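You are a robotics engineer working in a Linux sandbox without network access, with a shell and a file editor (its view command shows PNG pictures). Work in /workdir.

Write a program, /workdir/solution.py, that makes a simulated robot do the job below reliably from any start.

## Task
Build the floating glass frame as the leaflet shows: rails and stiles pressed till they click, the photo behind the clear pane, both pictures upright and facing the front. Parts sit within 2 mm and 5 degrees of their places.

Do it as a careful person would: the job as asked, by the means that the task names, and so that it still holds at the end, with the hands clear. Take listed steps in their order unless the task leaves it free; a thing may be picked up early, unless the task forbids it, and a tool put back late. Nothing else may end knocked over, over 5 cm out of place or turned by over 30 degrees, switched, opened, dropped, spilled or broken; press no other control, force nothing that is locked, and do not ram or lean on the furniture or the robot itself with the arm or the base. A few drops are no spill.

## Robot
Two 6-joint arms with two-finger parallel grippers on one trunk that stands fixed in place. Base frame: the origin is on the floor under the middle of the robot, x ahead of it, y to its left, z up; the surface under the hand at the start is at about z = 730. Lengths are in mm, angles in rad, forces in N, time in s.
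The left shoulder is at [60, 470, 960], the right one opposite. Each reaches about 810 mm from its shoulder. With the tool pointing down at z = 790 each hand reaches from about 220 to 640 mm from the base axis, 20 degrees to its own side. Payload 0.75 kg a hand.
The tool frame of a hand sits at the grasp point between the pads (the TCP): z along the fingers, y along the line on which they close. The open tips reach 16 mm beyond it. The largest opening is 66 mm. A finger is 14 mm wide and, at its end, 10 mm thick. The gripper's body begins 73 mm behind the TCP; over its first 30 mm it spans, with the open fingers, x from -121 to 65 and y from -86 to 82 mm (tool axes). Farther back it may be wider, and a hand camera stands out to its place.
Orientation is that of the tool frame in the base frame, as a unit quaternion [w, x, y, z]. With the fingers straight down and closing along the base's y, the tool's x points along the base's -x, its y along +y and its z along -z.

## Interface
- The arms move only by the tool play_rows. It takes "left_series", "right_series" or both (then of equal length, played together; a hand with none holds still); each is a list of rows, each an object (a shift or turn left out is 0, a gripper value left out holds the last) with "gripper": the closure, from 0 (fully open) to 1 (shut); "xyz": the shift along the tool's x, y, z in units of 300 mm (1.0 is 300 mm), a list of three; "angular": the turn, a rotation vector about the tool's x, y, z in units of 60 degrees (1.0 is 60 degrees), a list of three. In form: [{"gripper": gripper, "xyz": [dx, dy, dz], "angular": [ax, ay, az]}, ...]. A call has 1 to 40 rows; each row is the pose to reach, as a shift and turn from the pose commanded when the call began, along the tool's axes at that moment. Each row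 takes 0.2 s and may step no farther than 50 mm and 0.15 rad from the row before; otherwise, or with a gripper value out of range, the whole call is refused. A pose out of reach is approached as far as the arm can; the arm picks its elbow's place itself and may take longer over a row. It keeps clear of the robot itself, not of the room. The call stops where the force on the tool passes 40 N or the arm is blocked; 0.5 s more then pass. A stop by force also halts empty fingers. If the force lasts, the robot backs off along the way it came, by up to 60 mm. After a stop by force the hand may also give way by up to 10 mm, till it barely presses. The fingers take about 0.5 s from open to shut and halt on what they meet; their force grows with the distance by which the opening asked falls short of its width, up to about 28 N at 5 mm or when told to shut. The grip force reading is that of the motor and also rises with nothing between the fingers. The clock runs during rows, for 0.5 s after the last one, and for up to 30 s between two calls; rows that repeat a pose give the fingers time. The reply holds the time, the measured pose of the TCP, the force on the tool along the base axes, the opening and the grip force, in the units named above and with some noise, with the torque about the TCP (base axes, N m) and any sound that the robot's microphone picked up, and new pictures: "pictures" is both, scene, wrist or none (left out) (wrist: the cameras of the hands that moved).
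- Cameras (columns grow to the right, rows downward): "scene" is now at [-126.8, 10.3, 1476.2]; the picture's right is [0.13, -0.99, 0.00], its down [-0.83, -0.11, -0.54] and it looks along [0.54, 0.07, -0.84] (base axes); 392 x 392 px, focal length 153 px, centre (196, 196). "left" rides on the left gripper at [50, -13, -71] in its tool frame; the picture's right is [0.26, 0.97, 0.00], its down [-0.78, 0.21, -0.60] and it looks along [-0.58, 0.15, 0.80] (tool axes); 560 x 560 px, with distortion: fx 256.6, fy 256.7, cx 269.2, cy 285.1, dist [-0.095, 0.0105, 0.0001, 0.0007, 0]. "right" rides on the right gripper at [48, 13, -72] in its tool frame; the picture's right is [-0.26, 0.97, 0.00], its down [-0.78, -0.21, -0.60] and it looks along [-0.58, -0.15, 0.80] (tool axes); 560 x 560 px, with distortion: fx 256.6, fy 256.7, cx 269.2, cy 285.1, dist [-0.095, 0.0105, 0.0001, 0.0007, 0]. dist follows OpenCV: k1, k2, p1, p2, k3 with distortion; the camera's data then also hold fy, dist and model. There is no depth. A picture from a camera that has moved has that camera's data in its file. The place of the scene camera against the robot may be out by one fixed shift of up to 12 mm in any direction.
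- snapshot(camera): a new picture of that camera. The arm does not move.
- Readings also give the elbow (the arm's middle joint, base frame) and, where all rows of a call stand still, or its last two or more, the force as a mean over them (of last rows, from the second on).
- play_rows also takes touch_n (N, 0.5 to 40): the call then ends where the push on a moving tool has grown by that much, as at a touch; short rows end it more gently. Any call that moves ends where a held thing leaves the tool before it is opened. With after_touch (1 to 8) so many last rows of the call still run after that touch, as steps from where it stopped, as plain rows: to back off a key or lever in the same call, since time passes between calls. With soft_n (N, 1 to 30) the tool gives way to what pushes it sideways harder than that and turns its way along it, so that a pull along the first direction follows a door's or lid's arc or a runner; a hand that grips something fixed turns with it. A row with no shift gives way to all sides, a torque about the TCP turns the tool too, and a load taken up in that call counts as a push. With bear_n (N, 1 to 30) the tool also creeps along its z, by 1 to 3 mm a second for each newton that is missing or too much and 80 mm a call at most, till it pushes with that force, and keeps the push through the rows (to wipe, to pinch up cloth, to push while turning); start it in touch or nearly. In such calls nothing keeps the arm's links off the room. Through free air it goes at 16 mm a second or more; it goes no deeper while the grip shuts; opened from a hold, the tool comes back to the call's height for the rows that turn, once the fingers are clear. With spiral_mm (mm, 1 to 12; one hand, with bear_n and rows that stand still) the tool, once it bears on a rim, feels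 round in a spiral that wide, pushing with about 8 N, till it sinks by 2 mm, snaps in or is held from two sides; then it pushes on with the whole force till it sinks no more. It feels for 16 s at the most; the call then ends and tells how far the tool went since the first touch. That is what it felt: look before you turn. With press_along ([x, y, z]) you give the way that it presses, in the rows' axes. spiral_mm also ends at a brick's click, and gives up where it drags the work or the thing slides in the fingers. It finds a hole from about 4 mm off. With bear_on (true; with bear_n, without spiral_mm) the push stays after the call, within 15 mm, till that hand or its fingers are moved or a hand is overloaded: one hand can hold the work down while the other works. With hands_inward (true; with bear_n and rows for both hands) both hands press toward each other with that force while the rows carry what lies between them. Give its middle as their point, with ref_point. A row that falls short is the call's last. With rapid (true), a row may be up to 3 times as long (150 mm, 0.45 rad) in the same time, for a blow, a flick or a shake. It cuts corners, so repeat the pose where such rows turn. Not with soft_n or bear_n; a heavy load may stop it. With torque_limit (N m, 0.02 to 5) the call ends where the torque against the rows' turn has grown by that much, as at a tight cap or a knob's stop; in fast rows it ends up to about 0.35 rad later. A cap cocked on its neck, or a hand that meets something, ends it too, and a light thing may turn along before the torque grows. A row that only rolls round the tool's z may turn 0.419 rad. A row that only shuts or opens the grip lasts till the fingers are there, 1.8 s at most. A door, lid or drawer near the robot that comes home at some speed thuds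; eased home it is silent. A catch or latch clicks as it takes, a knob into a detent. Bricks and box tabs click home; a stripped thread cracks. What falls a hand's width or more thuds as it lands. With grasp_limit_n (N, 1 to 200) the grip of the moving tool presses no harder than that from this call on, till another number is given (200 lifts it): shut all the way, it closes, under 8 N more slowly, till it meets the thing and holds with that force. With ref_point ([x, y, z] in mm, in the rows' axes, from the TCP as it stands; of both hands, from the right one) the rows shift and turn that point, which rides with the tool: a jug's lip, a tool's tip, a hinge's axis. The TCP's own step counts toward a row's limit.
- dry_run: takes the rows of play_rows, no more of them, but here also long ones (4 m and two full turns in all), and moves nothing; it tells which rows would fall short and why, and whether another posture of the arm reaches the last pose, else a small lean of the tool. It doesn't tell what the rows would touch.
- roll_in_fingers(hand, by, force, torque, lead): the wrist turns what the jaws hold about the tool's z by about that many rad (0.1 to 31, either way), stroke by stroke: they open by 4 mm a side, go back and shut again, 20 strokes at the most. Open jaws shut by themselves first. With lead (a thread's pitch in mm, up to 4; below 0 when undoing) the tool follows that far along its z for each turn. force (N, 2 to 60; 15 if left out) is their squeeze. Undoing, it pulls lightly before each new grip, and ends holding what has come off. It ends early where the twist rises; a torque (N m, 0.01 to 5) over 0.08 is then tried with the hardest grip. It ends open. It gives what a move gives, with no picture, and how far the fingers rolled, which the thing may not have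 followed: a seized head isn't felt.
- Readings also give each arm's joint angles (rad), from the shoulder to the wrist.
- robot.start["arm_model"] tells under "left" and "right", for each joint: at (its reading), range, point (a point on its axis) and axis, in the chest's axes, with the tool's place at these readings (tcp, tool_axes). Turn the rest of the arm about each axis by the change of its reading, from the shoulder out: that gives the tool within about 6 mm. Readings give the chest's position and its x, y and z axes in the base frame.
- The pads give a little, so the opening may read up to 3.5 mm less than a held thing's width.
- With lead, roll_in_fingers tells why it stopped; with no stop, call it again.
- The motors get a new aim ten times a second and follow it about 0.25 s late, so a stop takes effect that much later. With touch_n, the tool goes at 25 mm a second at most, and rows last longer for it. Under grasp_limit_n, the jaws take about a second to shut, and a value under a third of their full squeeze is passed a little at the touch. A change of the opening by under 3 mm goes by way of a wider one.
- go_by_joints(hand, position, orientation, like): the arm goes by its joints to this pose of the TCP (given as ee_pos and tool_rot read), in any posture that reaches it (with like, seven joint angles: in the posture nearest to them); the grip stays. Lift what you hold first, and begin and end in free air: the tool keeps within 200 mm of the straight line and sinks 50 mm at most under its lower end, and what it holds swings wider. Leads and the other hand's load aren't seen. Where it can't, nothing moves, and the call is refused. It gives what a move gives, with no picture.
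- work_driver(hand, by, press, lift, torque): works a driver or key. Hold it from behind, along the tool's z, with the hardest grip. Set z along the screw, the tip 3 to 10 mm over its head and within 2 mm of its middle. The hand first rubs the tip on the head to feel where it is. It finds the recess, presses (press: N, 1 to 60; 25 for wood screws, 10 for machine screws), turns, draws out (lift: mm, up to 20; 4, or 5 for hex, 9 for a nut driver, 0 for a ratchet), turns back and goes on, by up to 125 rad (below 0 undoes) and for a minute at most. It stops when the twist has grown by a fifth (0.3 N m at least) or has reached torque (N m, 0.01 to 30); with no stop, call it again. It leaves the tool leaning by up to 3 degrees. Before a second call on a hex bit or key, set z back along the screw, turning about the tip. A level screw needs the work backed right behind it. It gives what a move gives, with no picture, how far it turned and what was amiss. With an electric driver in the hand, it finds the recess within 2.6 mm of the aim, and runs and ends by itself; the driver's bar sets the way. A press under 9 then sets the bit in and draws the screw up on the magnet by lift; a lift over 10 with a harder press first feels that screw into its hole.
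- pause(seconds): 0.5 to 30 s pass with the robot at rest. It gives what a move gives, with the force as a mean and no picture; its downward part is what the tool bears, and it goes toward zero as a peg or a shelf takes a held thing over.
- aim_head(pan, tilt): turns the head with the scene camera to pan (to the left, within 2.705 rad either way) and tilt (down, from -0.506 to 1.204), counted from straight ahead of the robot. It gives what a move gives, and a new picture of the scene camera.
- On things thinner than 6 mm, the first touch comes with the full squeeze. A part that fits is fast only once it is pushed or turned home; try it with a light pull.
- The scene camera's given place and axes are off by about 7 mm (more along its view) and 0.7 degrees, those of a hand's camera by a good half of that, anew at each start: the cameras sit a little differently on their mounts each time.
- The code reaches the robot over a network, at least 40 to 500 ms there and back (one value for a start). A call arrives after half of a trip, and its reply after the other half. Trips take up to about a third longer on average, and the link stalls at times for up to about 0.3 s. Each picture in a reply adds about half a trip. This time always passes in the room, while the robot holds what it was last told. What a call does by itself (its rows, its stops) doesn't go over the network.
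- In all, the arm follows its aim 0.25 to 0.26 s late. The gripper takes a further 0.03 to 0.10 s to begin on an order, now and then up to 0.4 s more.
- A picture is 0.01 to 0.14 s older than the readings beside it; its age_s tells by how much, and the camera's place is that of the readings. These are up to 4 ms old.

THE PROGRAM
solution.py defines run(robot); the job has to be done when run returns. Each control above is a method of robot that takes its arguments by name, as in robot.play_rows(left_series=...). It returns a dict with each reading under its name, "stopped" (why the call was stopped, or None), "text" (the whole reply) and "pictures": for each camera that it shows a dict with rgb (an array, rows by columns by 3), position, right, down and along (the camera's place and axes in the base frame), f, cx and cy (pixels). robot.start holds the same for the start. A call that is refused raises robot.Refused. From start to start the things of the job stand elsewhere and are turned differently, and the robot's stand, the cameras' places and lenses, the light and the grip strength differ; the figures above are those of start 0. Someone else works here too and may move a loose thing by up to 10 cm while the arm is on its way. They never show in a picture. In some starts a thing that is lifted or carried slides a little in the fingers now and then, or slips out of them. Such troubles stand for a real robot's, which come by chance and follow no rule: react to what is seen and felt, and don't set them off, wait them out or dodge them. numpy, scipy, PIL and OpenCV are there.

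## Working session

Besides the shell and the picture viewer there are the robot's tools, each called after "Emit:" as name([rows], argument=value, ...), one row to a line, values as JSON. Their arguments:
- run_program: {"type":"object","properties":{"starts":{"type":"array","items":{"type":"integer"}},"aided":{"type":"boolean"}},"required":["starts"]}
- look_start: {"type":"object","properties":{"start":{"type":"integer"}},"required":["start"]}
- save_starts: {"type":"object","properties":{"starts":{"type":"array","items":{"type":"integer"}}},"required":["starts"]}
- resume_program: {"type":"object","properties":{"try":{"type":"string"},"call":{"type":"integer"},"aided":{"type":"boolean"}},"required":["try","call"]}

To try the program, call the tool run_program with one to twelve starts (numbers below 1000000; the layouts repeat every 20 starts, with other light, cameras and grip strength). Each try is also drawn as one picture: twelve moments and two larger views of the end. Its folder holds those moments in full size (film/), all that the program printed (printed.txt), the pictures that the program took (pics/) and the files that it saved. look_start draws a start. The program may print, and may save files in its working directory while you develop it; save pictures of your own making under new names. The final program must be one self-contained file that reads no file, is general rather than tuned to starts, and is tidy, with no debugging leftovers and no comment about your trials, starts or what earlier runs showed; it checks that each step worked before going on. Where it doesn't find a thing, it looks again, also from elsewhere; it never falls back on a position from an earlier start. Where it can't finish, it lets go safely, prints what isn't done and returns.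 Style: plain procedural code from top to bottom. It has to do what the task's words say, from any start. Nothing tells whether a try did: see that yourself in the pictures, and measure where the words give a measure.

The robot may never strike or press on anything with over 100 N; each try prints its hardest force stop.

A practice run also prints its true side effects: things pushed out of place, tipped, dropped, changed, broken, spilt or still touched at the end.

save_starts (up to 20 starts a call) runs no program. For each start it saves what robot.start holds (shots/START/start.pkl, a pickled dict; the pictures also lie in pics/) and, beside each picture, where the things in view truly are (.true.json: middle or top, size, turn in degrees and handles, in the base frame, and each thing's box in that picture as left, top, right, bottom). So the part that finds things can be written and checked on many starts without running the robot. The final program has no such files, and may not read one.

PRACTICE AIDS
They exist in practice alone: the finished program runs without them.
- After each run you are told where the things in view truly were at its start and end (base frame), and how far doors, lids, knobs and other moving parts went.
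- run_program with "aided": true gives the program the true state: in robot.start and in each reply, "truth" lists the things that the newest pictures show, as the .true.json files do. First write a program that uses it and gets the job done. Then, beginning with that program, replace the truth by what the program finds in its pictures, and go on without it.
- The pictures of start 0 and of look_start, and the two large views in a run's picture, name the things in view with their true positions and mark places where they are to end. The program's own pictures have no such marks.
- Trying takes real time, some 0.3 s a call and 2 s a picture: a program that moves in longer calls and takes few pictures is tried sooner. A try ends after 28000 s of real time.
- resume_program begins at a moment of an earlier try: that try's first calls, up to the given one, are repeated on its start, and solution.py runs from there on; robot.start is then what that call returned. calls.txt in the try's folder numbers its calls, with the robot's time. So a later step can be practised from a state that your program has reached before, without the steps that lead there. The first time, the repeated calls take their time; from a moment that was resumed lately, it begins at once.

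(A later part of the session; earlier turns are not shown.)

```bash
cd /workdir && cat src/1geo.py src/2shapes.py src/3vis.py
```

```text
"""Builds the floating glass frame with two arms.

Every part is found by fitting its shape to the edges in the hand cameras' pictures. The same fits teach the program
how far each arm truly is from its readings. One hand carries a part while the other hand's camera watches it.
Lengths are in mm; poses are 4 x 4 matrices in a frame that is tied to the plinth and lies near the base frame."""
import itertools

import cv2
import numpy as np
from scipy.spatial.transform import Rotation

# ---------------------------------------------------------------- poses

X, Y, Z = np.eye(3)
HANDS = ("left", "right")
OTHER = {"left": "right", "right": "left"}
RNG = np.random.default_rng(0)


def pose(p=(0, 0, 0), R=None):
    T = np.eye(4)
    T[:3, 3] = p
    if R is not None:
        T[:3, :3] = R
    return T


def shift(x=0.0, y=0.0, z=0.0):
    return pose((x, y, z))


def from_twist(d):
    return pose(d[:3], cv2.Rodrigues(np.array(d[3:], float))[0])


def twist(T):
    return np.r_[T[:3, 3], Rotation.from_matrix(T[:3, :3]).as_rotvec()]


def turn(axis, degrees):
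    return pose(R=cv2.Rodrigues(np.radians(degrees) * axis)[0])


def inv(T):
    return pose(-T[:3, :3].T @ T[:3, 3], T[:3, :3].T)


def apply(T, points):
    return np.asarray(points, float) @ T[:3, :3].T + T[:3, 3]


def unit(v):
    return v / np.maximum(np.linalg.norm(v, axis=-1, keepdims=True), 1e-9)


def apart(A, B):
    """Distance (mm) and angle (degrees) between two poses."""
    cosine = (np.sum(A[:3, :3] * B[:3, :3]) - 1) / 2
    return np.linalg.norm(A[:3, 3] - B[:3, 3]), np.degrees(np.arccos(np.clip(cosine, -1, 1)))


def aim(azimuth, tilt, roll=0.0):
    """Tool orientation: straight down, leaned by tilt toward azimuth, rolled about its own axis."""
    return turn(Z, azimuth) @ turn(Y, 180 - tilt) @ turn(Z, roll)


def spread(mm, degrees, T=np.eye(4)):
    """Covariance of the pose T, in its own axes, from deviations along and about the world's axes."""
    axes = np.kron(np.eye(2), T[:3, :3])
    return axes.T @ np.diag(np.r_[np.ones(3) * mm, np.radians(np.ones(3) * degrees)] ** 2 + 1e-10) @ axes


# ---------------------------------------------------------------- shapes

UNKNOWN, BOARD, WALNUT, BLACK, PALE, WHITE, GLASS, STAND, HOLLOW, PRINT, HAND = range(11)
COLOURS = np.log([[135, 118, 100], [205, 175, 125], [125, 75, 55], [42, 42, 46], [215, 170, 105], [215, 212, 205],
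                  [110, 165, 145], [150, 105, 70], [18, 14, 12], [130, 95, 60], [35, 35, 35]])
CORNER_PAIRS = [(a, b) for a in range(8) for b in range(a) if bin(a ^ b).count("1") == 1]
FACES = np.array([(0, 1, 3), (4, 7, 5), (0, 5, 1), (2, 3, 7), (0, 2, 6), (1, 7, 3)])


def box(x0, x1, y0, y1, z0, z1):
    return np.array(list(itertools.product((x0, x1), (y0, y1), (z0, z1))), float)


def wedge(z0, rect0, z1, rect1):
    """Corners of a solid that runs from one rectangle (x0, x1, y0, y1) to another."""
    corners = box(*rect0, z0, z1)
    corners[1::2] = box(*rect1, z0, z1)[1::2]
    return corners


def cut(blocks, hole):
    """The boxes that remain when a box is taken out of some boxes."""
    rest = []
    for block in blocks:
        lo, hi = block[0].copy(), block[7].copy()
        if (hole[0] >= hi).any() or (hole[7] <= lo).any():
            rest.append(block)
            continue
        for k in range(3):
            for end, limit, other in ((lo, hole[0, k], hi), (hi, hole[7, k], lo)):
                if lo[k] < limit < hi[k]:
                    far = other.copy()
                    far[k] = limit
                    rest.append(box(*np.sort([end, far], axis=0).T.ravel()))
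                    end[k] = limit
    return rest


def planes_of(solids):
    """The six outward planes (normal, offset) of each solid."""
    solids = np.array(solids)
    a, b, c = (solids[:, FACES[:, k]] for k in range(3))
    normals = unit(np.cross(b - a, c - a))
    normals *= np.sign(np.sum(normals * (a - solids.mean(1, keepdims=True)), axis=2, keepdims=True))
    return np.concatenate([normals, np.sum(normals * a, axis=2, keepdims=True)], axis=2)


def shape(solids, holes=(), pins=(), pitch=3.0, bulk=None):
    """A rigid thing: solids as (corners, material), box holes in the first solid, round pins along z.

    bulk lists the solids to keep clear of, where they differ from what is seen."""
    main = [solids[0][0]]
    for hole in holes:
        main = cut(main, hole)
    rods = [(box(x - .8 * r, x + .8 * r, y - .8 * r, y + .8 * r, z0, z1), PALE) for x, y, z0, z1, r in pins]
    blocks = [(corners, solids[0][1]) for corners in main] + list(solids[1:]) + rods
    outlined = [corners for corners, material in solids if material not in (HAND, STAND)] + list(holes)
    lines = [(c[a], c[b], 0.0) for c in outlined for a, b in CORNER_PAIRS]
    lines += [(np.array([x, y, z0]), np.array([x, y, z1]), side * r) for x, y, z0, z1, r in pins for side in (-1, 1)]
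    samples = [np.zeros((0, 8))]
    for k, (a, b, radius) in enumerate(lines):
        length = np.linalg.norm(b - a)
        if length > 4:
            n = int(np.clip(length / pitch, 4, 40))
            samples.append(np.c_[np.linspace(a, b, n + 2)[1:-1], np.tile([*(b - a) / length, radius, k], (n, 1))])
    samples = np.vstack(samples)
    return {"planes": planes_of([c for c, _ in blocks]), "materials": np.array([m for _, m in blocks]),
            "hollow": solids[0][0][[0, 7]] if holes else None, "bulk": bulk or [c for c, _ in list(solids) + rods],
            "points": samples[:, :3], "tangents": samples[:, 3:6], "radii": samples[:, 6],
            "lines": samples[:, 7].astype(int)}


def hand_solids(opening, grow=0.0):
    """The gripper in its tool frame: fingers, slider, wrist, camera and the housing opposite the camera."""
    sections = [(16 + grow, (-1, 9, 0, 1.5)), (-35, (-21, 19, 4, 25)), (-47, (-27, 27, 6, 28)), (-75, (-28, 27, 8, 29))]
    sections = [(z, np.add(rect, [-grow, grow, -grow, grow])) for z, rect in sections]
    fingers = [(wedge(*b, *a) + [0, opening / 2, 0]) * [1, side, 1]
               for side in (-1, 1) for a, b in zip(sections, sections[1:])]
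    return fingers + [box(-32, 28, -90, 90, -109, -69), box(-50, 45, -45, 45, -235, -105),
                      box(24, 70, -40, 40, -125, -60), box(-126, -45, -32, 32, -150, -77)]


def finger_shape(side):
    return shape([(wedge(-28, (-16.4, 17.5, 3.85, 20.6), 16, (-1.2, 8.8, -.15, 1.25)) * [1, side, 1], BLACK),
                  (wedge(-60, (-34, 31, 4, 32), -24, (-23, 20, 2, 25)) * [1, side, 1], HAND)], pitch=1.5)


# ---------------------------------------------------------------- the kit

BOARD_TOP, PLINTH_HEIGHT, POCKET_DEPTH, SLOT_DEPTH = 739, 20, 6, 12
RAIL_HEIGHT, STILE_LENGTH, GROOVE_DEPTH, TENON_LENGTH, DOWEL_LENGTH, PANE_HEIGHT = 24, 137, 5, 12, 10, 146
STANDS = {"photo pane": (19.7, 240), "clear pane": (94.7, 300), "backdrop": (115, -255)}    # on the parts board
RIMS = [(box(-1.5, 1.5, -52.5, 52.5, PANE_HEIGHT - .1, PANE_HEIGHT), GLASS),
        (box(-1.5, 1.5, -52.5, 52.5, 0, .1), GLASS),
        (box(-1.5, 1.5, -52.5, -52.4, 0, PANE_HEIGHT), GLASS), (box(-1.5, 1.5, 52.4, 52.5, 0, PANE_HEIGHT), GLASS)]
PANE = [box(-1.5, 1.5, -52.5, 52.5, 0, PANE_HEIGHT)]
STILE = shape([(box(-14, 14, -9, 9, 0, STILE_LENGTH), BLACK), (box(-7.8, 7.8, -3.8, 3.8, -TENON_LENGTH, 0), PALE)],
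              [box(-3.5, 3.5, 4, 9, 0, STILE_LENGTH), box(-3.5, 3.5, -9, -4, 0, STILE_LENGTH)],
              [(0, 0, STILE_LENGTH, STILE_LENGTH + DOWEL_LENGTH - 2, 3)])
SHAPES = {
    "board": shape([(box(-175, 175, -400, 400, -9, 0), BOARD)] +
                   [(box(x - 14, x + 14, y - 38, y + 38, 0, 22), STAND) for x, y in STANDS.values()], pitch=12),
    "plinth": shape([(box(-55, 55, -110, 110, -PLINTH_HEIGHT, 0), WALNUT)],
                    [box(-40.5, -11.5, -66.5, 66.5, -POCKET_DEPTH, 0), box(33.2, 39.2, -91, 91, -SLOT_DEPTH, 0)]),
    "bottom rail": shape([(box(-14, 14, -66, 66, 0, RAIL_HEIGHT), BLACK)],
                         [box(-3.5, 3.5, -52.8, 52.8, RAIL_HEIGHT - GROOVE_DEPTH, RAIL_HEIGHT),
                          box(-8.4, 8.4, 52.8, 61.4, 11, RAIL_HEIGHT), box(-8.4, 8.4, -61.4, -52.8, 11, RAIL_HEIGHT)]),
    "first stile": STILE,
    "second stile": STILE,
    "photo pane": shape(RIMS + [(box(-1.7, -1.3, -32, 32, 25, 121), WHITE),
                                (box(-1.75, -1.7, -29.5, 29.5, 27.5, 118.5), PRINT)], bulk=PANE),
    "clear pane": shape(RIMS, bulk=PANE),
    "top rail": shape([(box(-14, 14, -66, 66, 0, 16), BLACK)]),
    "backdrop": shape([(box(-2.5, 2.5, -90, 90, 0, 215), WHITE), (box(-2.55, -2.5, -78, 78, 14, 201), PRINT)], pitch=5),
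}
POCKET = shift(-26, 0, -POCKET_DEPTH)
PLACES = {    # on the plinth
    "bottom rail": POCKET,
    "first stile": POCKET @ shift(0, 57, RAIL_HEIGHT),
    "second stile": POCKET @ shift(0, -57, RAIL_HEIGHT),
    "photo pane": POCKET @ shift(1.75, 0, RAIL_HEIGHT - GROOVE_DEPTH),
    "clear pane": POCKET @ shift(-1.75, 0, RAIL_HEIGHT - GROOVE_DEPTH),
    "top rail": POCKET @ shift(0, 0, RAIL_HEIGHT + STILE_LENGTH),
    "backdrop": shift(36.2, 0, -SLOT_DEPTH),
}
STILES, RAILS = ("first stile", "second stile"), ("bottom rail", "top rail")
PANES = ("photo pane", "clear pane")


# ---------------------------------------------------------------- fitting shapes to the edges in pictures


def node(T, cov=None, parent=None, form=None):
    """A pose on a parent node, with its covariance and the shape that it carries."""
    return {"T": T, "cov": cov, "parent": parent, "shape": form}


def chain(n):
    return [] if n is None else chain(n["parent"]) + [n]


def where(n):
    return n["T"] if n["parent"] is None else where(n["parent"]) @ n["T"]


def camera_pose(picture):
    axes = np.c_[picture["right"], picture["down"], picture["along"]]
    return pose(picture["position"], Rotation.from_matrix(axes).as_matrix())


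def make_view(picture, camera_node):
    return {"image": cv2.GaussianBlur(picture["rgb"].astype(np.float32), (0, 0), .5) + 12, "node": camera_node,
            "f": np.array([picture["f"], picture.get("fy", picture["f"])]),
            "centre": np.array([picture["cx"], picture["cy"]]) - .5, "dist": np.array(picture.get("dist", np.zeros(5)))}


def project(view, points):
    """Pixels of points given in the camera's frame; far off the picture for what it cannot see."""
    xy = points[:, :2] / np.maximum(points[:, 2:], 1e-3)
    r2 = np.sum(xy * xy, axis=1, keepdims=True)
    k1, k2, p1, p2 = view["dist"][:4]
    bent = xy * (1 + k1 * r2 + k2 * r2 * r2) + 2 * xy * (xy @ [p2, p1])[:, None] + r2 * [p2, p1]
    return np.where(r2 < 4.5, bent * view["f"] + view["centre"], -1e4)


def in_picture(view, pixels):
    return (pixels > 5).all(1) & (pixels < view["image"].shape[0] - 6).all(1)


def cast(things, origin, rays):
    """What rays from a point meet first: distance, material, surface normal and index of the thing."""
    count = len(rays)
    depth, material = np.full(count, np.inf), np.full(count, UNKNOWN)
    normal, owner = np.zeros((count, 3)), np.full(count, -1)
    for index, thing in enumerate(things):
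        T, form = where(thing), thing["shape"]
        start, ways = apply(inv(T), origin), rays @ T[:3, :3]
        planes = form["planes"].transpose(1, 0, 2)
        slope = planes[..., :3] @ ways.T
        slope[slope == 0] = 1e-9
        reach = (planes[..., 3] - planes[..., :3] @ start)[..., None] / slope
        entries = np.where(slope < 0, reach, -np.inf)
        enter, leave = entries.max(0), np.where(slope > 0, reach, np.inf).min(0)
        enter[(enter > leave) | (enter < 1)] = np.inf
        distance = enter.min(0)
        nearer = np.flatnonzero(distance < depth)
        block = enter[:, nearer].argmin(0)
        depth[nearer], owner[nearer] = distance[nearer], index
        material[nearer] = form["materials"][block]
        normal[nearer] = planes[entries[:, block, nearer].argmax(0), block, :3] @ T[:3, :3].T
        if form["hollow"] is not None:
            spot = start + ways[nearer] * distance[nearer, None]
            inside = ((spot > form["hollow"][0] + .02) & (spot < form["hollow"][1] - .02)).all(1)
            material[nearer[inside]] = HOLLOW
    return depth, material, normal, owner


def in_sight(view, things, points):
    """Which of the points lie in the picture with none of the things before them."""
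    camera = where(view["node"])
    rays = points - camera[:3, 3]
    depth = cast(things, camera[:3, 3], unit(rays))[0]
    return in_picture(view, project(view, apply(inv(camera), points))) & (depth > np.linalg.norm(rays, axis=1) - 2)


def visible_edges(view, things):
    """Points on the things' edges that the view should show, with the step in colour to expect at each."""
    camera = where(view["node"])
    parts = []
    for index, thing in enumerate(things):
        T, form = where(thing), thing["shape"]
        points, tangents = apply(T, form["points"]), form["tangents"] @ T[:3, :3].T
        sideways = unit(np.cross(points - camera[:3, 3], tangents))
        probe = np.full(len(points), .8 if form["materials"][0] == GLASS else .05)
        parts.append((points + form["radii"][:, None] * sideways, tangents, sideways, np.abs(form["radii"]), probe,
                      np.full(len(points), index), form["lines"] + 1000 * index))
    parts = [np.concatenate(p) for p in zip(*parts)]
    shown = in_picture(view, project(view, apply(inv(camera), parts[0])))
    points, tangents, sideways, radius, probe, owner, line = (p[shown] for p in parts)
    pixels = project(view, apply(inv(camera), points))
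    along = project(view, apply(inv(camera), points + .1 * tangents)) - pixels
    rays = points - camera[:3, 3]
    distance = np.linalg.norm(rays, axis=1)
    aside = sideways * (probe * distance / view["f"][0] + .25 * radius)[:, None]
    (da, ma, na, oa), (db, mb, nb, ob) = (cast(things, camera[:3, 3], unit(rays + s * aside)) for s in (1, -1))
    slack = 1 + 3 * radius + 2 * probe
    keep = (np.minimum(da, db) > distance - slack) & (ma != HAND) & (mb != HAND)
    keep &= np.linalg.norm(along, axis=1) * distance / view["f"][0] > .02
    keep &= ((oa == owner) & (da < distance + 2 * slack)) | ((ob == owner) & (db < distance + 2 * slack))
    keep &= ((ma != mb) | (np.sum(na * nb, axis=1) < .8)) & ((ma != HOLLOW) | (mb != HOLLOW))
    step = COLOURS[ma] - COLOURS[mb]
    step -= .7 * step.mean(1, keepdims=True)
    green = (ma == GLASS).astype(float) - (mb == GLASS)
    step = np.where(green[:, None] != 0, green[:, None] * [-1.6, 1.1, .5], unit(step))
    signed = ma != mb
    step[~signed] = 3 ** -.5
    edges = {"points": points, "pixels": pixels, "across": unit(along[:, ::-1] * [-1, 1]), "owner": owner,
             "line": line, "signed": signed, "step": step}
    return {key: value[keep] for key, value in edges.items()}


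def edge_candidates(view, edges, reach):
    """For each edge point the best colour steps across it within reach: their offsets (px) and strengths."""
    offsets = np.arange(-reach - 2, reach + 2.1, .5)
    across = edges["across"]
    profile = 0
    for slide in (-1.5, 0, 1.5):
        at = edges["pixels"] + slide * across[:, ::-1] * [-1, 1]
        grid = (at[:, None] + offsets[None, :, None] * across[:, None]).astype(np.float32)
        profile = profile + cv2.remap(view["image"], grid, None, cv2.INTER_CUBIC, borderMode=cv2.BORDER_REPLICATE) / 3
    rise = profile[:, 4:] - profile[:, :-4]
    level = (profile[:, 4:] + profile[:, :-4]) / 2
    contrast = np.einsum("nsc,nc->ns", rise / level, edges["step"])
    slope = np.einsum("nsc,nc->ns", rise, edges["step"] / level.mean(1))
    flip = np.where(edges["signed"][:, None], 1, np.sign(contrast))
    contrast, slope = contrast * flip, slope * flip
    left, mid, right = slope[:, :-2], slope[:, 1:-1], slope[:, 2:]
    peak = np.where((mid > left) & (mid >= right), np.maximum(contrast[:, 1:-1], 0), 0)
    best = np.argsort(-peak, axis=1)[:, :2 + int(reach // 3)]
    left, mid, right, peak = (np.take_along_axis(a, best, 1) for a in (left, mid, right, peak))
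    place = offsets[3:-3][best] + .25 * (left - right) / np.minimum(left - 2 * mid + right, -1e-9)
    return np.where(peak > 0, place, 0), peak ** 2 / (peak ** 2 + .12 ** 2) * np.where(edges["signed"], 1, .6)[:, None]


def edge_jacobian(view, edges, things, free):
    """How far each edge point moves across its edge (px) when the free nodes move."""
    camera = where(view["node"])
    local = apply(inv(camera), edges["points"])
    gradient = np.stack([np.sum((project(view, local + .01 * axis) - edges["pixels"]) * edges["across"], axis=1) / .01
                         for axis in (X, Y, Z)], axis=1) @ camera[:3, :3].T
    J = np.zeros((len(local), 6 * len(free)))
    for k, n in enumerate(free):
        carries = np.array([any(n is c for c in chain(t)) for t in things], float)[edges["owner"]]
        carries -= any(n is c for c in chain(view["node"]))
        T = where(n)
        g = gradient @ T[:3, :3] * carries[:, None]
        J[:, 6 * k:6 * k + 6] = np.c_[g, np.cross(apply(inv(T), edges["points"]), g)]
    return J


def edge_trust(lines):
    """The weight of each edge point: points on one line share much of their error."""
    _, line, members = np.unique(lines, return_inverse=True, return_counts=True)
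    return 1 / (.3 ** 2 + members[line] * .2 ** 2)


def agreement(residuals, place, strength, width):
    """Per point and candidate: how well it bears out the given offsets of the edge points."""
    return strength * np.exp(-.5 * ((residuals[..., None] - place) / width) ** 2)


def coarse_search(J, place, strength, mean, cov):
    """The change of the poses that most edge points agree on, by sampling ever closer to the best samples."""
    pick = RNG.permutation(len(J))[:300]
    J, place, strength = J[pick], place[pick], strength[pick]
    root = np.linalg.cholesky(cov)
    _, effect, ways = np.linalg.svd(J @ root, full_matrices=False)
    ways = root @ ways[:int(np.clip(np.sum(effect > 8), 1, 14))].T
    grid = np.arange(-70, 70.1, .5)
    centre, scatter = np.zeros(ways.shape[1]), np.eye(ways.shape[1])
    for width in (4, 3, 2.5, 2, 1.6, 1.3, 1.1, 1):
        table = np.log1p(4 * agreement(grid[:, None], place, strength, width).max(2)).T.astype(np.float32)
        trials = centre + RNG.standard_normal((1500, len(centre))) @ np.linalg.cholesky(scatter).T
        trials[0], trials[1] = centre, 0
        cells = np.clip(np.rint((trials @ (J @ ways).T + J @ mean + 70) * 2), 0, len(grid) - 1).astype(int)
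        cost = 1.5 * np.sum(trials ** 2, axis=1) - table[np.arange(len(J)), cells].sum(1) * 260 / max(len(J), 100)
        best = trials[np.argsort(cost)[:40]]
        centre = best[:10].mean(0)
        scatter = .8 * np.cov(best.T) + .1 * scatter
    return mean + ways @ best[0]


def joint_covariance(nodes):
    cov = np.zeros((6 * len(nodes),) * 2)
    for k, n in enumerate(nodes):
        cov[6 * k:6 * k + 6, 6 * k:6 * k + 6] = n["cov"]
    return cov


def fit(views, things, free):
    """Move the free nodes so that the things' edges lie on the pictures' edges; update their covariances.

    Returns for each thing how many of its edge points were found and how many should show."""
    start, prior = [n["T"] for n in free], joint_covariance(free)
    precision, reach = np.linalg.inv(prior), None
    while reach != 3:
        found = [(v, e) for v in views for e in [visible_edges(v, things)] if len(e["owner"])]
        if not found:
            return np.zeros((len(things), 2))
        J = np.vstack([edge_jacobian(v, e, things, free) for v, e in found])
        if reach is None:
            reach = int(np.clip(2.5 * np.sqrt(np.percentile(np.sum(J @ prior * J, axis=1), 90)), 5, 60))
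        else:
            reach = 14 if reach > 20 else 5 if reach > 5 else 3
        place, strength = (np.vstack(a) for a in zip(*[edge_candidates(v, e, reach) for v, e in found]))
        trust = np.concatenate([edge_trust(e["line"]) for _, e in found])
        back = np.concatenate([twist(inv(n["T"]) @ T) for n, T in zip(free, start)])
        change = coarse_search(J, place, strength, back, prior) if reach > 5 else np.zeros(len(back))
        for width in (2.5, 2, 1.5, 1.2, 1, 1, .8, .8) if reach > 3 else (.8, .7, .6, .6, .6):
            votes = agreement(J @ change, place, strength, width)
            total = votes.sum(1) + 1e-9
            weight = total / (total + .25) * trust
            information = precision + J.T @ (J * weight[:, None])
            change = np.linalg.solve(information, precision @ back + J.T @ (weight * (votes * place).sum(1) / total))
        for k, n in enumerate(free):
            n["T"] = n["T"] @ from_twist(change[6 * k:6 * k + 6])
    cov = np.linalg.inv(information)
    for k, n in enumerate(free):
        n["cov"] = cov[6 * k:6 * k + 6, 6 * k:6 * k + 6]
    hit = agreement(J @ change, place, strength, .8).max(1) > .2
    owner, signed = (np.concatenate([e[key] for _, e in found]) for key in ("owner", "signed"))
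    return np.stack([np.bincount(owner[m], minlength=len(things)) for m in (signed & hit, signed)], axis=1)


def save(nodes):
    return [(n, n["T"], n["cov"]) for n in nodes]


def restore(saved, doubt=1):
    for n, T, cov in saved:
        n["T"], n["cov"] = T, cov * doubt ** 2


def best_fit(views, things, free, good, doubts=(1, 2, 4)):
    """Fit again, trusting the present poses ever less, until the counts are good; keep the best fit."""
    before, tries = save(free), []
    for doubt in doubts:
        restore(before, doubt)
        counts = fit(views, things, free)
        tries.append((good(counts), counts[:, 0].sum() * doubt ** -.03, counts, save(free)))
        if tries[-1][0]:
            break
    _, _, counts, after = max(tries, key=lambda t: t[:2])
    restore(after)
    return counts
```

```bash
cd /workdir && cat src/4arm.py src/5see.py
```

```text
# ---------------------------------------------------------------- the arms: geometry and what is learnt of it

SHOULDERS = {"left": shift(60, 470, 960), "right": shift(60, -470, 960)}
LINKS = [(2, 0, 0), (1, 0, 0), (1, 60, 300), (2, 0, 300), (1, 0, 0), (2, 0, 0)]    # axis, offset along x and z
UPPER_ARM, FOREARM, TOOL = np.hypot(60, 300), 300, shift(z=199.8)
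LOWEST, HIGHEST = np.array([-1.9, -1.3, .42, -2.85, .28, -2.85]), np.array([1.9, 1.12, 2.75, 2.85, 2.05, 2.85])
WORK_CENTRE = shift(500, 0, 760)
# How an arm may differ from its readings: joint offsets, bending under its weight, joint errors that change on the
# way, the pose of its stand against the plinth, and the pose of the tool on the wrist.
WANDER = np.radians([.1, .12, .15, .3, .3, .3])
ARM_DOUBT = np.r_[np.radians([.7, .7, .9, 2, 2, 3]), np.radians([0, .3, .5, 1.5, 1.5, 0]), WANDER,
                  12, 12, 4, np.radians([.1, .1, 1.2]), 3, 3, 3, np.radians([1, 1, 1])] + 1e-6
ARM, THING = {}, {}


def frames(geometry, q):
    """The frames of the six joints and of the tool."""
    T, poses = geometry[0], []
    for (axis, x, z), c, s in zip(LINKS, np.cos(q), np.sin(q)):
        T = T @ np.array([[c, -s, 0, x], [s, c, 0, 0], [0, 0, 1, z], [0, 0, 0, 1]] if axis == 2 else
                         [[c, 0, s, x], [0, 1, 0, 0], [-s, 0, c, z], [0, 0, 0, 1]])
        poses.append(T)
    return poses + [T @ geometry[1]]


def angles(geometry, T):
    """The joint angles that put the tool at T, or as near to it as the arm reaches."""
    T = inv(geometry[0]) @ T @ inv(geometry[1])
    x, y, z = T[:3, 3]
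    reach = min(np.sqrt(x * x + y * y + z * z), UPPER_ARM + FOREARM - .01)
    upper, lower = (np.arccos(np.clip((a * a + reach * reach - b * b) / (2 * a * reach), -1, 1))
                    for a, b in ((UPPER_ARM, FOREARM), (FOREARM, UPPER_ARM)))
    heading, lean = np.arctan2(y, x), np.arctan2(np.hypot(x, y), z)
    M = (turn(Z, np.degrees(heading)) @ turn(Y, np.degrees(lean + lower))).T @ T
    shoulder = lean - upper - np.arctan2(60, 300)
    return np.array([heading, shoulder, lean + lower - shoulder, np.arctan2(M[1, 2], M[0, 2]),
                     np.arccos(np.clip(M[2, 2], -1, 1)), np.arctan2(M[2, 1], -M[2, 0])])


def nominal(hand):
    return SHOULDERS[hand], TOOL


def learnt(hand, errors):
    return WORK_CENTRE @ from_twist(errors[18:24]) @ inv(WORK_CENTRE) @ SHOULDERS[hand], TOOL @ from_twist(errors[24:])


def bend(hand, q, errors):
    """True joint angles less those that are read."""
    joints = frames(nominal(hand), q)
    weight = apply(joints[-1], [0, 0, -110])
    load = [np.cross(weight - T[:3, 3], -Z) @ T[:3, axis] / 300 for T, (axis, _, _) in zip(joints, LINKS)]
    return errors[:6] + errors[6:12] * load + errors[12:18]


def as_read(hand, q):
    read = q
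    for _ in range(3):
        read = q - bend(hand, read, ARM[hand]["errors"])
    return read


def true_tool(hand, errors):
    read = ARM[hand]["read"]
    return frames(learnt(hand, errors), read + bend(hand, read, errors))[-1]


def tool(hand):
    return ARM[hand]["tool"]["T"]


def posture(hand, T):
    """True joint angles for a tool pose, or None where it is not well within reach."""
    q = angles(ARM[hand]["geometry"], T)
    return q if (q > LOWEST).all() and (q < HIGHEST).all() else None


def take_reading(hand, T=None):
    """Bring an arm's true posture up to date, with a newly read tool pose if there is one."""
    arm = ARM[hand]
    if T is not None:
        read = angles(nominal(hand), T)
        keep = np.exp(-np.abs(read - arm.get("read", read)).sum() / 1.5)
        fade = np.r_[np.ones(12), np.full(6, keep), np.ones(12)]
        arm["read"], arm["errors"], arm["doubt"] = read, arm["errors"] * fade, arm["doubt"] * np.outer(fade, fade)
        arm["doubt"][12:18, 12:18] += np.diag(WANDER ** 2) * (1 - keep ** 2)
    arm["geometry"] = learnt(hand, arm["errors"])
    arm["q"] = arm["read"] + bend(hand, arm["read"], arm["errors"])
    arm["tool"]["T"] = frames(arm["geometry"], arm["q"])[-1]


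def predict_tool(hand):
    """Give the tool's node the covariance that the arm's errors imply; return their effect on the tool."""
    arm = ARM[hand]
    arm["doubt"] += np.diag(np.r_[np.zeros(12), WANDER * .15, .1, .1, .05, 0, 0, 2e-4, np.zeros(6)] ** 2)
    back = inv(tool(hand))
    effect = np.stack([twist(back @ true_tool(hand, arm["errors"] + 1e-4 * e)) / 1e-4 for e in np.eye(30)], axis=1)
    arm["tool"]["cov"] = effect @ arm["doubt"] @ effect.T + spread(.02, .01)
    return effect, arm["tool"]["cov"]


def learn_arm(hand, effect, prior):
    """Kalman step: take over into the arm's errors what the pictures made of the tool's node."""
    arm = ARM[hand]
    gain = arm["doubt"] @ effect.T @ np.linalg.inv(prior)
    for _ in range(3):
        arm["errors"] = arm["errors"] + gain @ twist(inv(true_tool(hand, arm["errors"])) @ tool(hand))
    arm["doubt"] = arm["doubt"] - gain @ (prior - arm["tool"]["cov"]) @ gain.T
    take_reading(hand)


# ---------------------------------------------------------------- keeping clear of things


def body(solids):
    """Solids made ready for distance queries: their planes, and points along their edges."""
    ends = np.array(solids)[:, CORNER_PAIRS].reshape(-1, 2, 3)
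    counts = np.minimum(np.linalg.norm(ends[:, 0] - ends[:, 1], axis=1) // 14, 14).astype(int) + 2
    edge = np.repeat(np.arange(len(ends)), counts)
    share = (np.arange(len(edge)) - (np.cumsum(counts) - counts)[edge]) / (counts[edge] - 1)
    points = ends[edge, 0] + share[:, None] * (ends[edge, 1] - ends[edge, 0])
    return planes_of(solids).transpose(1, 0, 2).astype(np.float32), np.unique(points, axis=0)


def distance(points, planes):
    """A lower bound on the least distance between some points and some solids."""
    if not len(points):
        return np.inf
    return float((planes[..., :3] @ points.T.astype(np.float32) - planes[..., 3:]).max(0).min())


def held(hand):
    return [name for name, thing in THING.items() if thing["parent"] is ARM[hand]["tool"]]


def bulk(name, T=None):
    return [apply(where(THING[name]) if T is None else T, solid) for solid in SHAPES[name]["bulk"]]


def carried(hand):
    """The hand and what it holds, in the tool's frame."""
    return hand_solids(ARM[hand]["opening"]) + [s for name in held(hand) for s in bulk(name, THING[name]["T"])]


def arm_solids(hand, q):
    joints = frames(ARM[hand]["geometry"], q)
    return [apply(joints[1], box(-45, 105, -45, 45, 0, 345)), apply(joints[2], box(-45, 45, -45, 45, 0, 335))] + \
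           [apply(joints[-1], solid) for solid in carried(hand)]


def surroundings(without=()):
    """The robot's own stand, the table, the leaflet, whatever lies beside the board, and the things not in a hand."""
    solids = [box(-400, 190, -650, 650, 0, 836), box(-260, -100, -70, 70, 0, 1600)]
    solids += [apply(T, box(-190, 70, -70, 70, -130, 45)) for T in SHOULDERS.values()]
    solids.append(box(0, 1500, -1500, 1500, 0, BOARD_TOP - 9))
    if "board" in THING:
        beyond = [box(250, 900, -1500, 1500, -9, 275), box(50, 900, -1500, -450, -9, 45)]
        solids += [apply(where(THING["board"]), solid) for solid in beyond]
    return solids + [s for name in THING if name not in [*without, *held("left"), *held("right")] for s in bulk(name)]


def obstacles(hand, without=(), extra=()):
    return body(surroundings(without) + arm_solids(OTHER[hand], ARM[OTHER[hand]]["q"]) + list(extra))


def clearance(hand, q, mover, world):
    """The least distance between the world and the arm with the mover on its wrist."""
    joints = frames(ARM[hand]["geometry"], q)
    near = apply(inv(joints[-1]), world[1])
    forearm = joints[2][:3, 3] + np.outer(np.arange(7) * 50, joints[2][:3, 2])
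    return min(distance(apply(joints[-1], mover[1]), world[0]), distance(forearm, world[0]) - 50,
               distance(near[np.sum(near * near, axis=1) < 290 ** 2], mover[0]))


def way_length(a, b):
    return float(np.linalg.norm((a - b) * [550, 550, 400, 170, 230, 140]))


def route(hand, goal, margin=30):
    """A short way of postures to the goal that gains room as it leaves either end; None if there is none."""
    arm = ARM[hand]
    mover, world = body(carried(hand)), obstacles(hand)
    stops = [arm["q"], goal]
    room = [clearance(hand, q, mover, world) for q in stops]
    for q in stops[:2] * 40:
        T = frames(arm["geometry"], q)[-1]
        out = shift(*RNG.normal([-15, 0, 70], [35, 35, 55])) @ T @ shift(z=-RNG.uniform(0, 70))
        stops.append(posture(hand, out) if RNG.random() < .7 else
                     np.clip((stops[0] + goal) / 2 + RNG.normal([0, -.3, 0, 0, .1, 0], .35), LOWEST, HIGHEST))
    stops = [q for q in stops if q is not None]
    known = {}

    def is_free(leg):
        if leg not in known:
            a, b = stops[leg[0]], stops[leg[1]]
            samples = np.linspace(a, b, int(way_length(a, b) / 22) + 2)[1:]
            known[leg] = all(clearance(hand, q, mover, world) >=
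                             min(margin, *(r - 3 + .1 * way_length(q, end) for r, end in zip(room, stops)))
                             for q in samples[RNG.permutation(len(samples))])
        return known[leg]

    length = np.array([[way_length(a, b) for b in stops] for a in stops])
    ways = [(0, *via, 1) for n in range(3) for via in itertools.permutations(range(2, len(stops)), n)]
    for way in sorted(ways, key=lambda w: sum(length[leg] + 30 for leg in zip(w, w[1:]))):
        legs = list(zip(way, way[1:]))
        if all(known.get(leg, True) for leg in legs) and all(map(is_free, legs[::2] + legs[1::2])):
            return [stops[k] for k in way]
    return None


# ---------------------------------------------------------------- moving

ROBOT = {}


class Trouble(Exception):
    """A step did not work out."""


def call(control, **arguments):
    """Use one of the robot's controls and take its readings."""
    reply = getattr(ROBOT["robot"], control)(**arguments)
    note_readings(reply)
    return reply


def note_readings(reply):
    for hand in HANDS:
        if hand + "_ee_pos" in reply:
            w, x, y, z = reply[hand + "_tool_rot"]
            take_reading(hand, pose(reply[hand + "_ee_pos"], Rotation.from_quat([x, y, z, w]).as_matrix()))
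            ARM[hand]["opening"] = reply[hand + "_opening"]


def lead(hand, read, side):
    """How far the command must lie beyond a posture, against sag and friction, when the joints turn to this side."""
    reach = np.hypot(*(frames(nominal(hand), read)[-1] - SHOULDERS[hand])[:2, 3])
    return np.radians([0, (290 - reach) / 370, .3, 0, -.15, 0] + side * [.14, .45 + reach / 880, .3, .2, .25, .33])


def play(hand, postures, ease=True, touching=False, **options):
    """Lead the arm through true postures, one a row. With ease the joints end unstrained, so that they do not creep."""
    arm = ARM[hand]
    commands, last, side = [arm["command"]], arm["read"], arm["side"]
    for read in [as_read(hand, q) for q in postures]:
        turning = np.abs(read - last) > np.radians([.03, .04, .05, .12, .12, .12])
        side, last = np.where(turning, np.sign(read - last), side), np.where(turning, read, last)
        commands.append(read + lead(hand, read, side))
    strain = side * (.4 if ease else 1)
    if ease:
        commands += [commands[-1], read + lead(hand, read, strain)]
    poses = [frames(nominal(hand), commands[0])[-1]]
    for a, b in zip(commands, commands[1:]):
        mm, degrees = apart(poses[-1], frames(nominal(hand), b)[-1])
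        parts = int(max(mm / 46, degrees / 7.8, np.abs(b - a).max() / .25)) + 1
        poses += [frames(nominal(hand), q)[-1] for q in np.linspace(a, b, parts + 1)[1:]]
    for first in range(0, len(poses) - 1, 40):
        steps = [twist(inv(poses[first]) @ T) for T in poses[first + 1:first + 41]]
        rows = [{"xyz": (d[:3] / 300).tolist(), "angular": (d[3:] / (np.pi / 3)).tolist()} for d in steps]
        reply = call("play_rows", **{hand + "_series": rows}, **options)
        if reply["stopped"] or "out of reach" in reply["text"]:
            arm["command"], arm["side"] = arm["read"] + lead(hand, arm["read"], 0 * side), side
            return reply
    arm["command"] = commands[-1] if touching else arm["read"] + lead(hand, arm["read"], strain)
    arm["side"] = side
    return reply


def paced(hand, stops, pace):
    """Postures along a way, a row apart, that start and end slowly."""
    fine = np.vstack([np.linspace(a, b, 10, endpoint=False) for a, b in zip(stops, stops[1:])] + [stops[-1]])
    poses = [frames(ARM[hand]["geometry"], q)[-1] for q in fine]
    cost = np.cumsum([0] + [np.max(np.divide(apart(a, b), [pace, pace / 6])) + 1e-6 for a, b in zip(poses, poses[1:])])
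    t = np.linspace(0, 1, int(1.2 * cost[-1]) + 3)[1:]
    at = (t - .25 * np.sin(2 * np.pi * t) / (2 * np.pi)) * cost[-1]
    return np.stack([np.interp(at, cost, joint) for joint in fine.T], axis=1)


def travel(hand, goal):
    """Go to a posture through free air."""
    stops = route(hand, goal) or route(hand, goal, 15)
    if stops is None:
        raise Trouble(f"the {hand} arm finds no free way")
    reply = play(hand, paced(hand, stops, 34 if held(hand) else 42))
    if reply["stopped"]:
        raise Trouble(f"the {hand} arm was stopped: {reply['stopped']}")


def glide(hand, goal, pace=12.0, **options):
    """Take the tool along a straight line, by pace mm a row."""
    start = tool(hand)
    d = twist(inv(start) @ goal)
    rows = int(np.max(np.divide(apart(start, goal), [pace, pace / 4]))) + 1
    return play(hand, [angles(ARM[hand]["geometry"], start @ from_twist(d * (k + 1) / rows)) for k in range(rows)],
                **options)


def settle(hand, goal, spots=((0, 0, 0),), within=(1, 1, 1.5), tries=4):
    """Correct the tool in free air till some spots (in its frame) are within so many mm along x, y and z."""
    for _ in range(tries):
        if (np.abs(apply(tool(hand), spots) - apply(goal, spots)) < within).all():
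            return True
        glide(hand, goal)
    return bool((np.abs(apply(tool(hand), spots) - apply(goal, spots)) < within).all())


def set_grip(hand, opening, **options):
    return call("play_rows", **{hand + "_series": [{"gripper": float(np.clip(1 - opening / 66, 0, 1))}]}, **options)


# ---------------------------------------------------------------- looking


def calibrate_camera(hand, picture):
    """Where the camera truly sits on the hand, from the two fingers in its picture."""
    fingers = [node(shift(y=side * ARM[hand]["opening"] / 2), form=finger_shape(side)) for side in (-1, 1)]
    s = -1 if hand == "left" else 1
    axes = {"right": [-s * .256, .967, 0], "down": [-.776, -s * .205, -.598], "along": [-.577, -s * .153, .802]}
    camera = node(camera_pose({"position": [48.4, s * 12.9, -72.1], **axes}), spread((5, 5, 7), .3))
    best_fit([make_view(picture, camera)], fingers, [camera], lambda c: c[:, 0].sum() > .75 * c[:, 1].sum(),
             (1, 1, 1, 1.3, 1.3, 1.6))
    ARM[hand]["camera"] = node(camera["T"], parent=ARM[hand]["tool"])
    ARM[hand]["mount as read"] = inv(frames(nominal(hand), ARM[hand]["read"])[-1]) @ camera_pose(picture)
    ARM[hand]["view"] = make_view(picture, ARM[hand]["camera"])


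def robot_nodes():
    """The robot, as things that hide others."""
    nodes = [node(np.eye(4), form=shape([(s, HAND) for s in surroundings()[:4]]))]
    for hand, arm in ARM.items():
        links = [apply(inv(tool(hand)), solid) for solid in arm_solids(hand, arm["q"])[:2]]
        nodes.append(node(np.eye(4), None, arm["tool"],
                          shape([(s, HAND) for s in hand_solids(arm["opening"], 1.5) + links])))
    return nodes


def loosen(name, mm, degrees):
    """Allow for a thing having moved: anyhow in a hand, else on the surface that bears it."""
    thing = THING[name]
    flat = 1 if thing["parent"] is not None else np.array([1, 1, .1])
    thing["cov"] = thing["cov"] + spread(mm * flat, degrees * (1.1 - flat if np.ndim(flat) else 1), where(thing))


def shows(count):
    """Whether enough of a thing's expected edge points were found."""
    return count[0] >= 15 and count[0] >= .5 * count[1]


def snapshots(hands):
    for hand in hands:
        picture = call("snapshot", camera=hand)["pictures"][hand]
        take_reading(hand, camera_pose(picture) @ inv(ARM[hand]["mount as read"]))
        ARM[hand]["view"] = make_view(picture, ARM[hand]["camera"])
    return [ARM[hand]["view"] for hand in hands]


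def interpret(views, wanted=()):
    """Fit arms and things to the views. Returns, by name, the found and the expected edge points of each thing."""
    names = list(THING)
    for name in names:
        loosen(name, *((.3, .3) if name in held("left") + held("right") else (.1, .05)))
    priors = {hand: predict_tool(hand) for hand in HANDS}
    before = {name: save([THING[name]]) for name in names}
    free = [ARM[hand]["tool"] for hand in HANDS] + [THING[name] for name in names if name != "plinth"]

    def good(counts):
        return shows(counts.sum(0)) and all(shows(counts[names.index(name)]) for name in wanted)

    counts = best_fit(views, list(THING.values()) + robot_nodes(), free, good, (1, 1.5, 2.5, 4))
    for name, count in zip(names, counts):
        if not shows(count):
            restore(before[name])
    for hand in HANDS:
        if shows(counts.sum(0)) and counts[:, 0].sum() > 60:
            learn_arm(hand, *priors[hand])
        take_reading(hand)
    return dict(zip(names, counts))


def look(hands, wanted=()):
    """Take new pictures with these hands. Returns whether they show the wanted things where they were expected."""
    counts = interpret(snapshots(hands), wanted)
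    return all(shows(counts[name]) for name in wanted)


def dark_patches(view, hiding, region, size, patch, colour, count):
    """Poses of the rectangles of a given size that stand out darkest in a colour in a level region, best first."""
    cell = 4
    xs, ys = (np.arange(-s / 2, s / 2, cell) for s in size)
    grid = np.stack([*np.meshgrid(xs, ys, indexing="ij"), np.zeros((len(xs), len(ys)))], axis=2)
    points = apply(region, grid.reshape(-1, 3))
    pixels = project(view, apply(inv(where(view["node"])), points)).reshape(len(xs), len(ys), 2).astype(np.float32)
    light = cv2.remap(np.log(view["image"]) @ np.float32(colour), pixels, None, cv2.INTER_LINEAR)
    seen = in_sight(view, hiding, points).reshape(light.shape)
    if seen.sum() < 100:
        return []
    light[~seen] = np.median(light[seen])
    half = int(np.hypot(*patch) / 2 + 24) // cell
    offsets = np.stack(np.mgrid[-half:half + 1, -half:half + 1], axis=2) * cell
    yaws, scores = np.arange(-90, 90, 5), []
    for yaw in yaws:
        local = offsets @ turn(Z, yaw)[:2, :2]
        beyond = (np.abs(local) - np.divide(patch, 2)).max(2)
        rim = (beyond > 6) & (beyond < 22)
        inside, *sides = (cv2.filter2D(light, -1, (m / m.sum()).astype(np.float32))
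                          for m in (beyond < 0, rim & (local[..., 0] > 0), rim & (local[..., 0] < 0)))
        scores.append((np.min(sides, axis=0) + np.mean(sides, axis=0)) / 2 - inside)
    best, turned = np.max(scores, axis=0), np.argmax(scores, axis=0)
    found = []
    while len(found) < count and best.max() > .1:
        at = np.unravel_index(best.argmax(), best.shape)
        T = pose(grid[at]) @ turn(Z, yaws[turned[at]])
        found.append(region @ T)
        best[(np.abs(apply(inv(T), grid)[..., :2]) < np.multiply(patch, .8) + 6).all(2)] = 0
    return found


def find_kit(picture):
    """Find the plinth and the board with its stands in a picture of the scene camera."""
    view, tries = make_view(picture, node(camera_pose(picture))), []
    hiding, top = robot_nodes(), BOARD_TOP + PLINTH_HEIGHT
    for T in dark_patches(view, hiding, shift(520, 0, top), (640, 1000), (110, 220), (-1, 2.5, -1), 3) * 2:
        kit = {"plinth": node(T, spread((8, 8, 6), (.3, .3, 3)), form=SHAPES["plinth"])}
        kit["board"] = node(shift(-50, 0, -PLINTH_HEIGHT), spread((15, 15, .1), (0, 0, 1.5)), kit["plinth"],
                            SHAPES["board"])
        for name, (x, y) in STANDS.items():
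            kit[name] = node(shift(x, y, 4) @ turn(Y, -1.2), spread((.7, 2, .5), (.2, 1.2, .4)), kit["board"], SHAPES[name])
        counts = fit([view], list(kit.values()) + hiding, [kit["plinth"], kit["board"]])
        tries.append((np.sum(counts[:, :1] - 2 * np.diff(counts)), shows(counts[0]), kit))
    _, found, kit = max(tries, key=lambda t: t[0], default=(0, False, None))
    if found:
        T = kit["plinth"]["T"]
        kit["plinth"]["T"] = shift(T[0, 3], T[1, 3], top) @ turn(Z, np.degrees(np.arctan2(T[1, 0], T[0, 0])))
        kit["board"].update(T=where(kit["board"]), parent=None, cov=spread((6, 6, .3), (.05, .05, 1)))
        THING.update(kit)
    return found


def lying_poses(name):
    """The ways in which a black part may lie, with its long side along y, about its middle on the board."""
    if name in RAILS:
        return [np.eye(4)]
    return [shift(z=14) @ turn(Z, yaw) @ turn(Y, -90) @ shift(z=-STILE_LENGTH / 2) for yaw in (90, -90)]


def find_black_parts(view, names):
    """Search a view of the board for rails and stiles that are not in THING. Returns the names of those found."""
    board = where(THING["board"])
    others = [thing for name, thing in THING.items() if name not in names] + robot_nodes()
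    options = []
    for k, patch in enumerate(dark_patches(view, others, board @ shift(z=14), (400, 850), (30, 134), (1, .5, -.5),
                                           len(names) + 2)):
        for name in dict.fromkeys(STILES[0] if n in STILES else n for n in names):
            for lie in lying_poses(name):
                T = patch @ shift(z=-14) @ lie
                part = node(T, spread((7, 7, .4), (.3, .3, 4), T), form=SHAPES[name])
                found, expected = fit([view], [part] + others, [part])[0]
                if found > 40 and found > .65 * expected:
                    options.append((found - 2 * (expected - found), k, name, part))
    taken = {}
    for _, k, kind, part in sorted(options, key=lambda option: -option[0]):
        wanting = [n for n in names if n not in taken and SHAPES[n] is SHAPES[kind]]
        if wanting and k not in taken.values():
            taken[wanting[0]], THING[wanting[0]] = k, part
    return list(taken)


def view_from(hand, T):
    """The view that the hand's camera would have with the tool at T, and the hand that would be in it."""
    base = node(T, spread(2, .7))
    return ({**ARM[hand]["view"], "node": node(ARM[hand]["camera"]["T"], parent=base)},
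            node(np.eye(4), None, base, ARM[hand]["open hand"]))


def go_and_face(hand, spot, distances, worth, extra=()):
    """Take an empty hand to where its camera gets the view of a spot that is worth the most."""
    if ARM[hand]["opening"] < 60:
        set_grip(hand, 66)
    mover, world = body(carried(hand)), obstacles(hand, extra=extra)
    candidates = [ARM[hand]["q"]]
    for _ in range(2500):
        T = pose(spot) @ aim(RNG.uniform(-180, 180), RNG.uniform(0, 85), RNG.uniform(-180, 180))
        candidates.append(posture(hand, T @ shift(RNG.uniform(-10, 60), 0, -RNG.uniform(*distances))))
    candidates = [q for q in candidates if q is not None]
    candidates.sort(key=lambda q: way_length(q, ARM[hand]["q"]) * RNG.uniform(.3, 1))
    free = list(itertools.islice((q for q in candidates if clearance(hand, q, mover, world) > 30), 40))
    if not free:
        raise Trouble(f"the {hand} hand finds no place to look from")
    scores = [worth(*view_from(hand, frames(ARM[hand]["geometry"], q)[-1])) - way_length(q, ARM[hand]["q"]) / 5000
              for q in free]
    best = free[int(np.argmax(scores))]
    if best is not ARM[hand]["q"]:
        travel(hand, best)


def overlook(hand, spot, radius):
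    """Go to where the hand's camera shows the board around a spot, and the plinth with it."""
    area = np.asarray(spot) + radius * np.c_[RNG.uniform(-1, 1, (80, 2)), np.zeros(80)]
    anchor = apply(where(THING["plinth"]), SHAPES["plinth"]["points"][::12] * [1, 1, 0])
    hiding = list(THING.values()) + robot_nodes()[2 - HANDS.index(hand):][:1]

    def worth(view, own_hand):
        steep = -unit(spot - where(view["node"])[:3, 3])[2]
        return (in_sight(view, hiding + [own_hand], area).mean() + .4 * steep +
                .4 * in_sight(view, hiding + [own_hand], anchor).mean())

    go_and_face(hand, spot, (170, 260), worth)


def survey(names, spot, radius=130):
    """Search for black parts around a spot, with the nearer empty hand."""
    hands = [hand for hand in HANDS if not held(hand)]
    hand = min(hands, key=lambda h: np.linalg.norm(SHOULDERS[h][:3, 3] - spot))
    overlook(hand, spot, radius)
    views = snapshots([hand])
    interpret(views)
    return find_black_parts(views[0], names)


def get_bearings(robot):
    """Calibrate the cameras and find every part."""
    ROBOT["robot"] = robot
    THING.clear()
    for hand in HANDS:
        ARM[hand] = {"errors": np.zeros(30), "doubt": np.diag(ARM_DOUBT ** 2), "tool": node(np.eye(4)),
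                     "side": np.zeros(6), "open hand": shape([(s, HAND) for s in hand_solids(66, 1.5)])}
    note_readings(robot.start)
    for hand in HANDS:
        ARM[hand]["command"] = ARM[hand]["read"] + lead(hand, ARM[hand]["read"], np.zeros(6))
        calibrate_camera(hand, robot.start["pictures"][hand])
    if not find_kit(robot.start["pictures"]["scene"]):
        raise Trouble("the plinth is not to be seen")
    for x, y, wanted in [(-60, 240, ["bottom rail"]), (-60, -260, [*STILES, "top rail"])]:
        survey([name for name in (*RAILS, *STILES) if name not in THING], apply(where(THING["board"]), [x, y, 15]))
```

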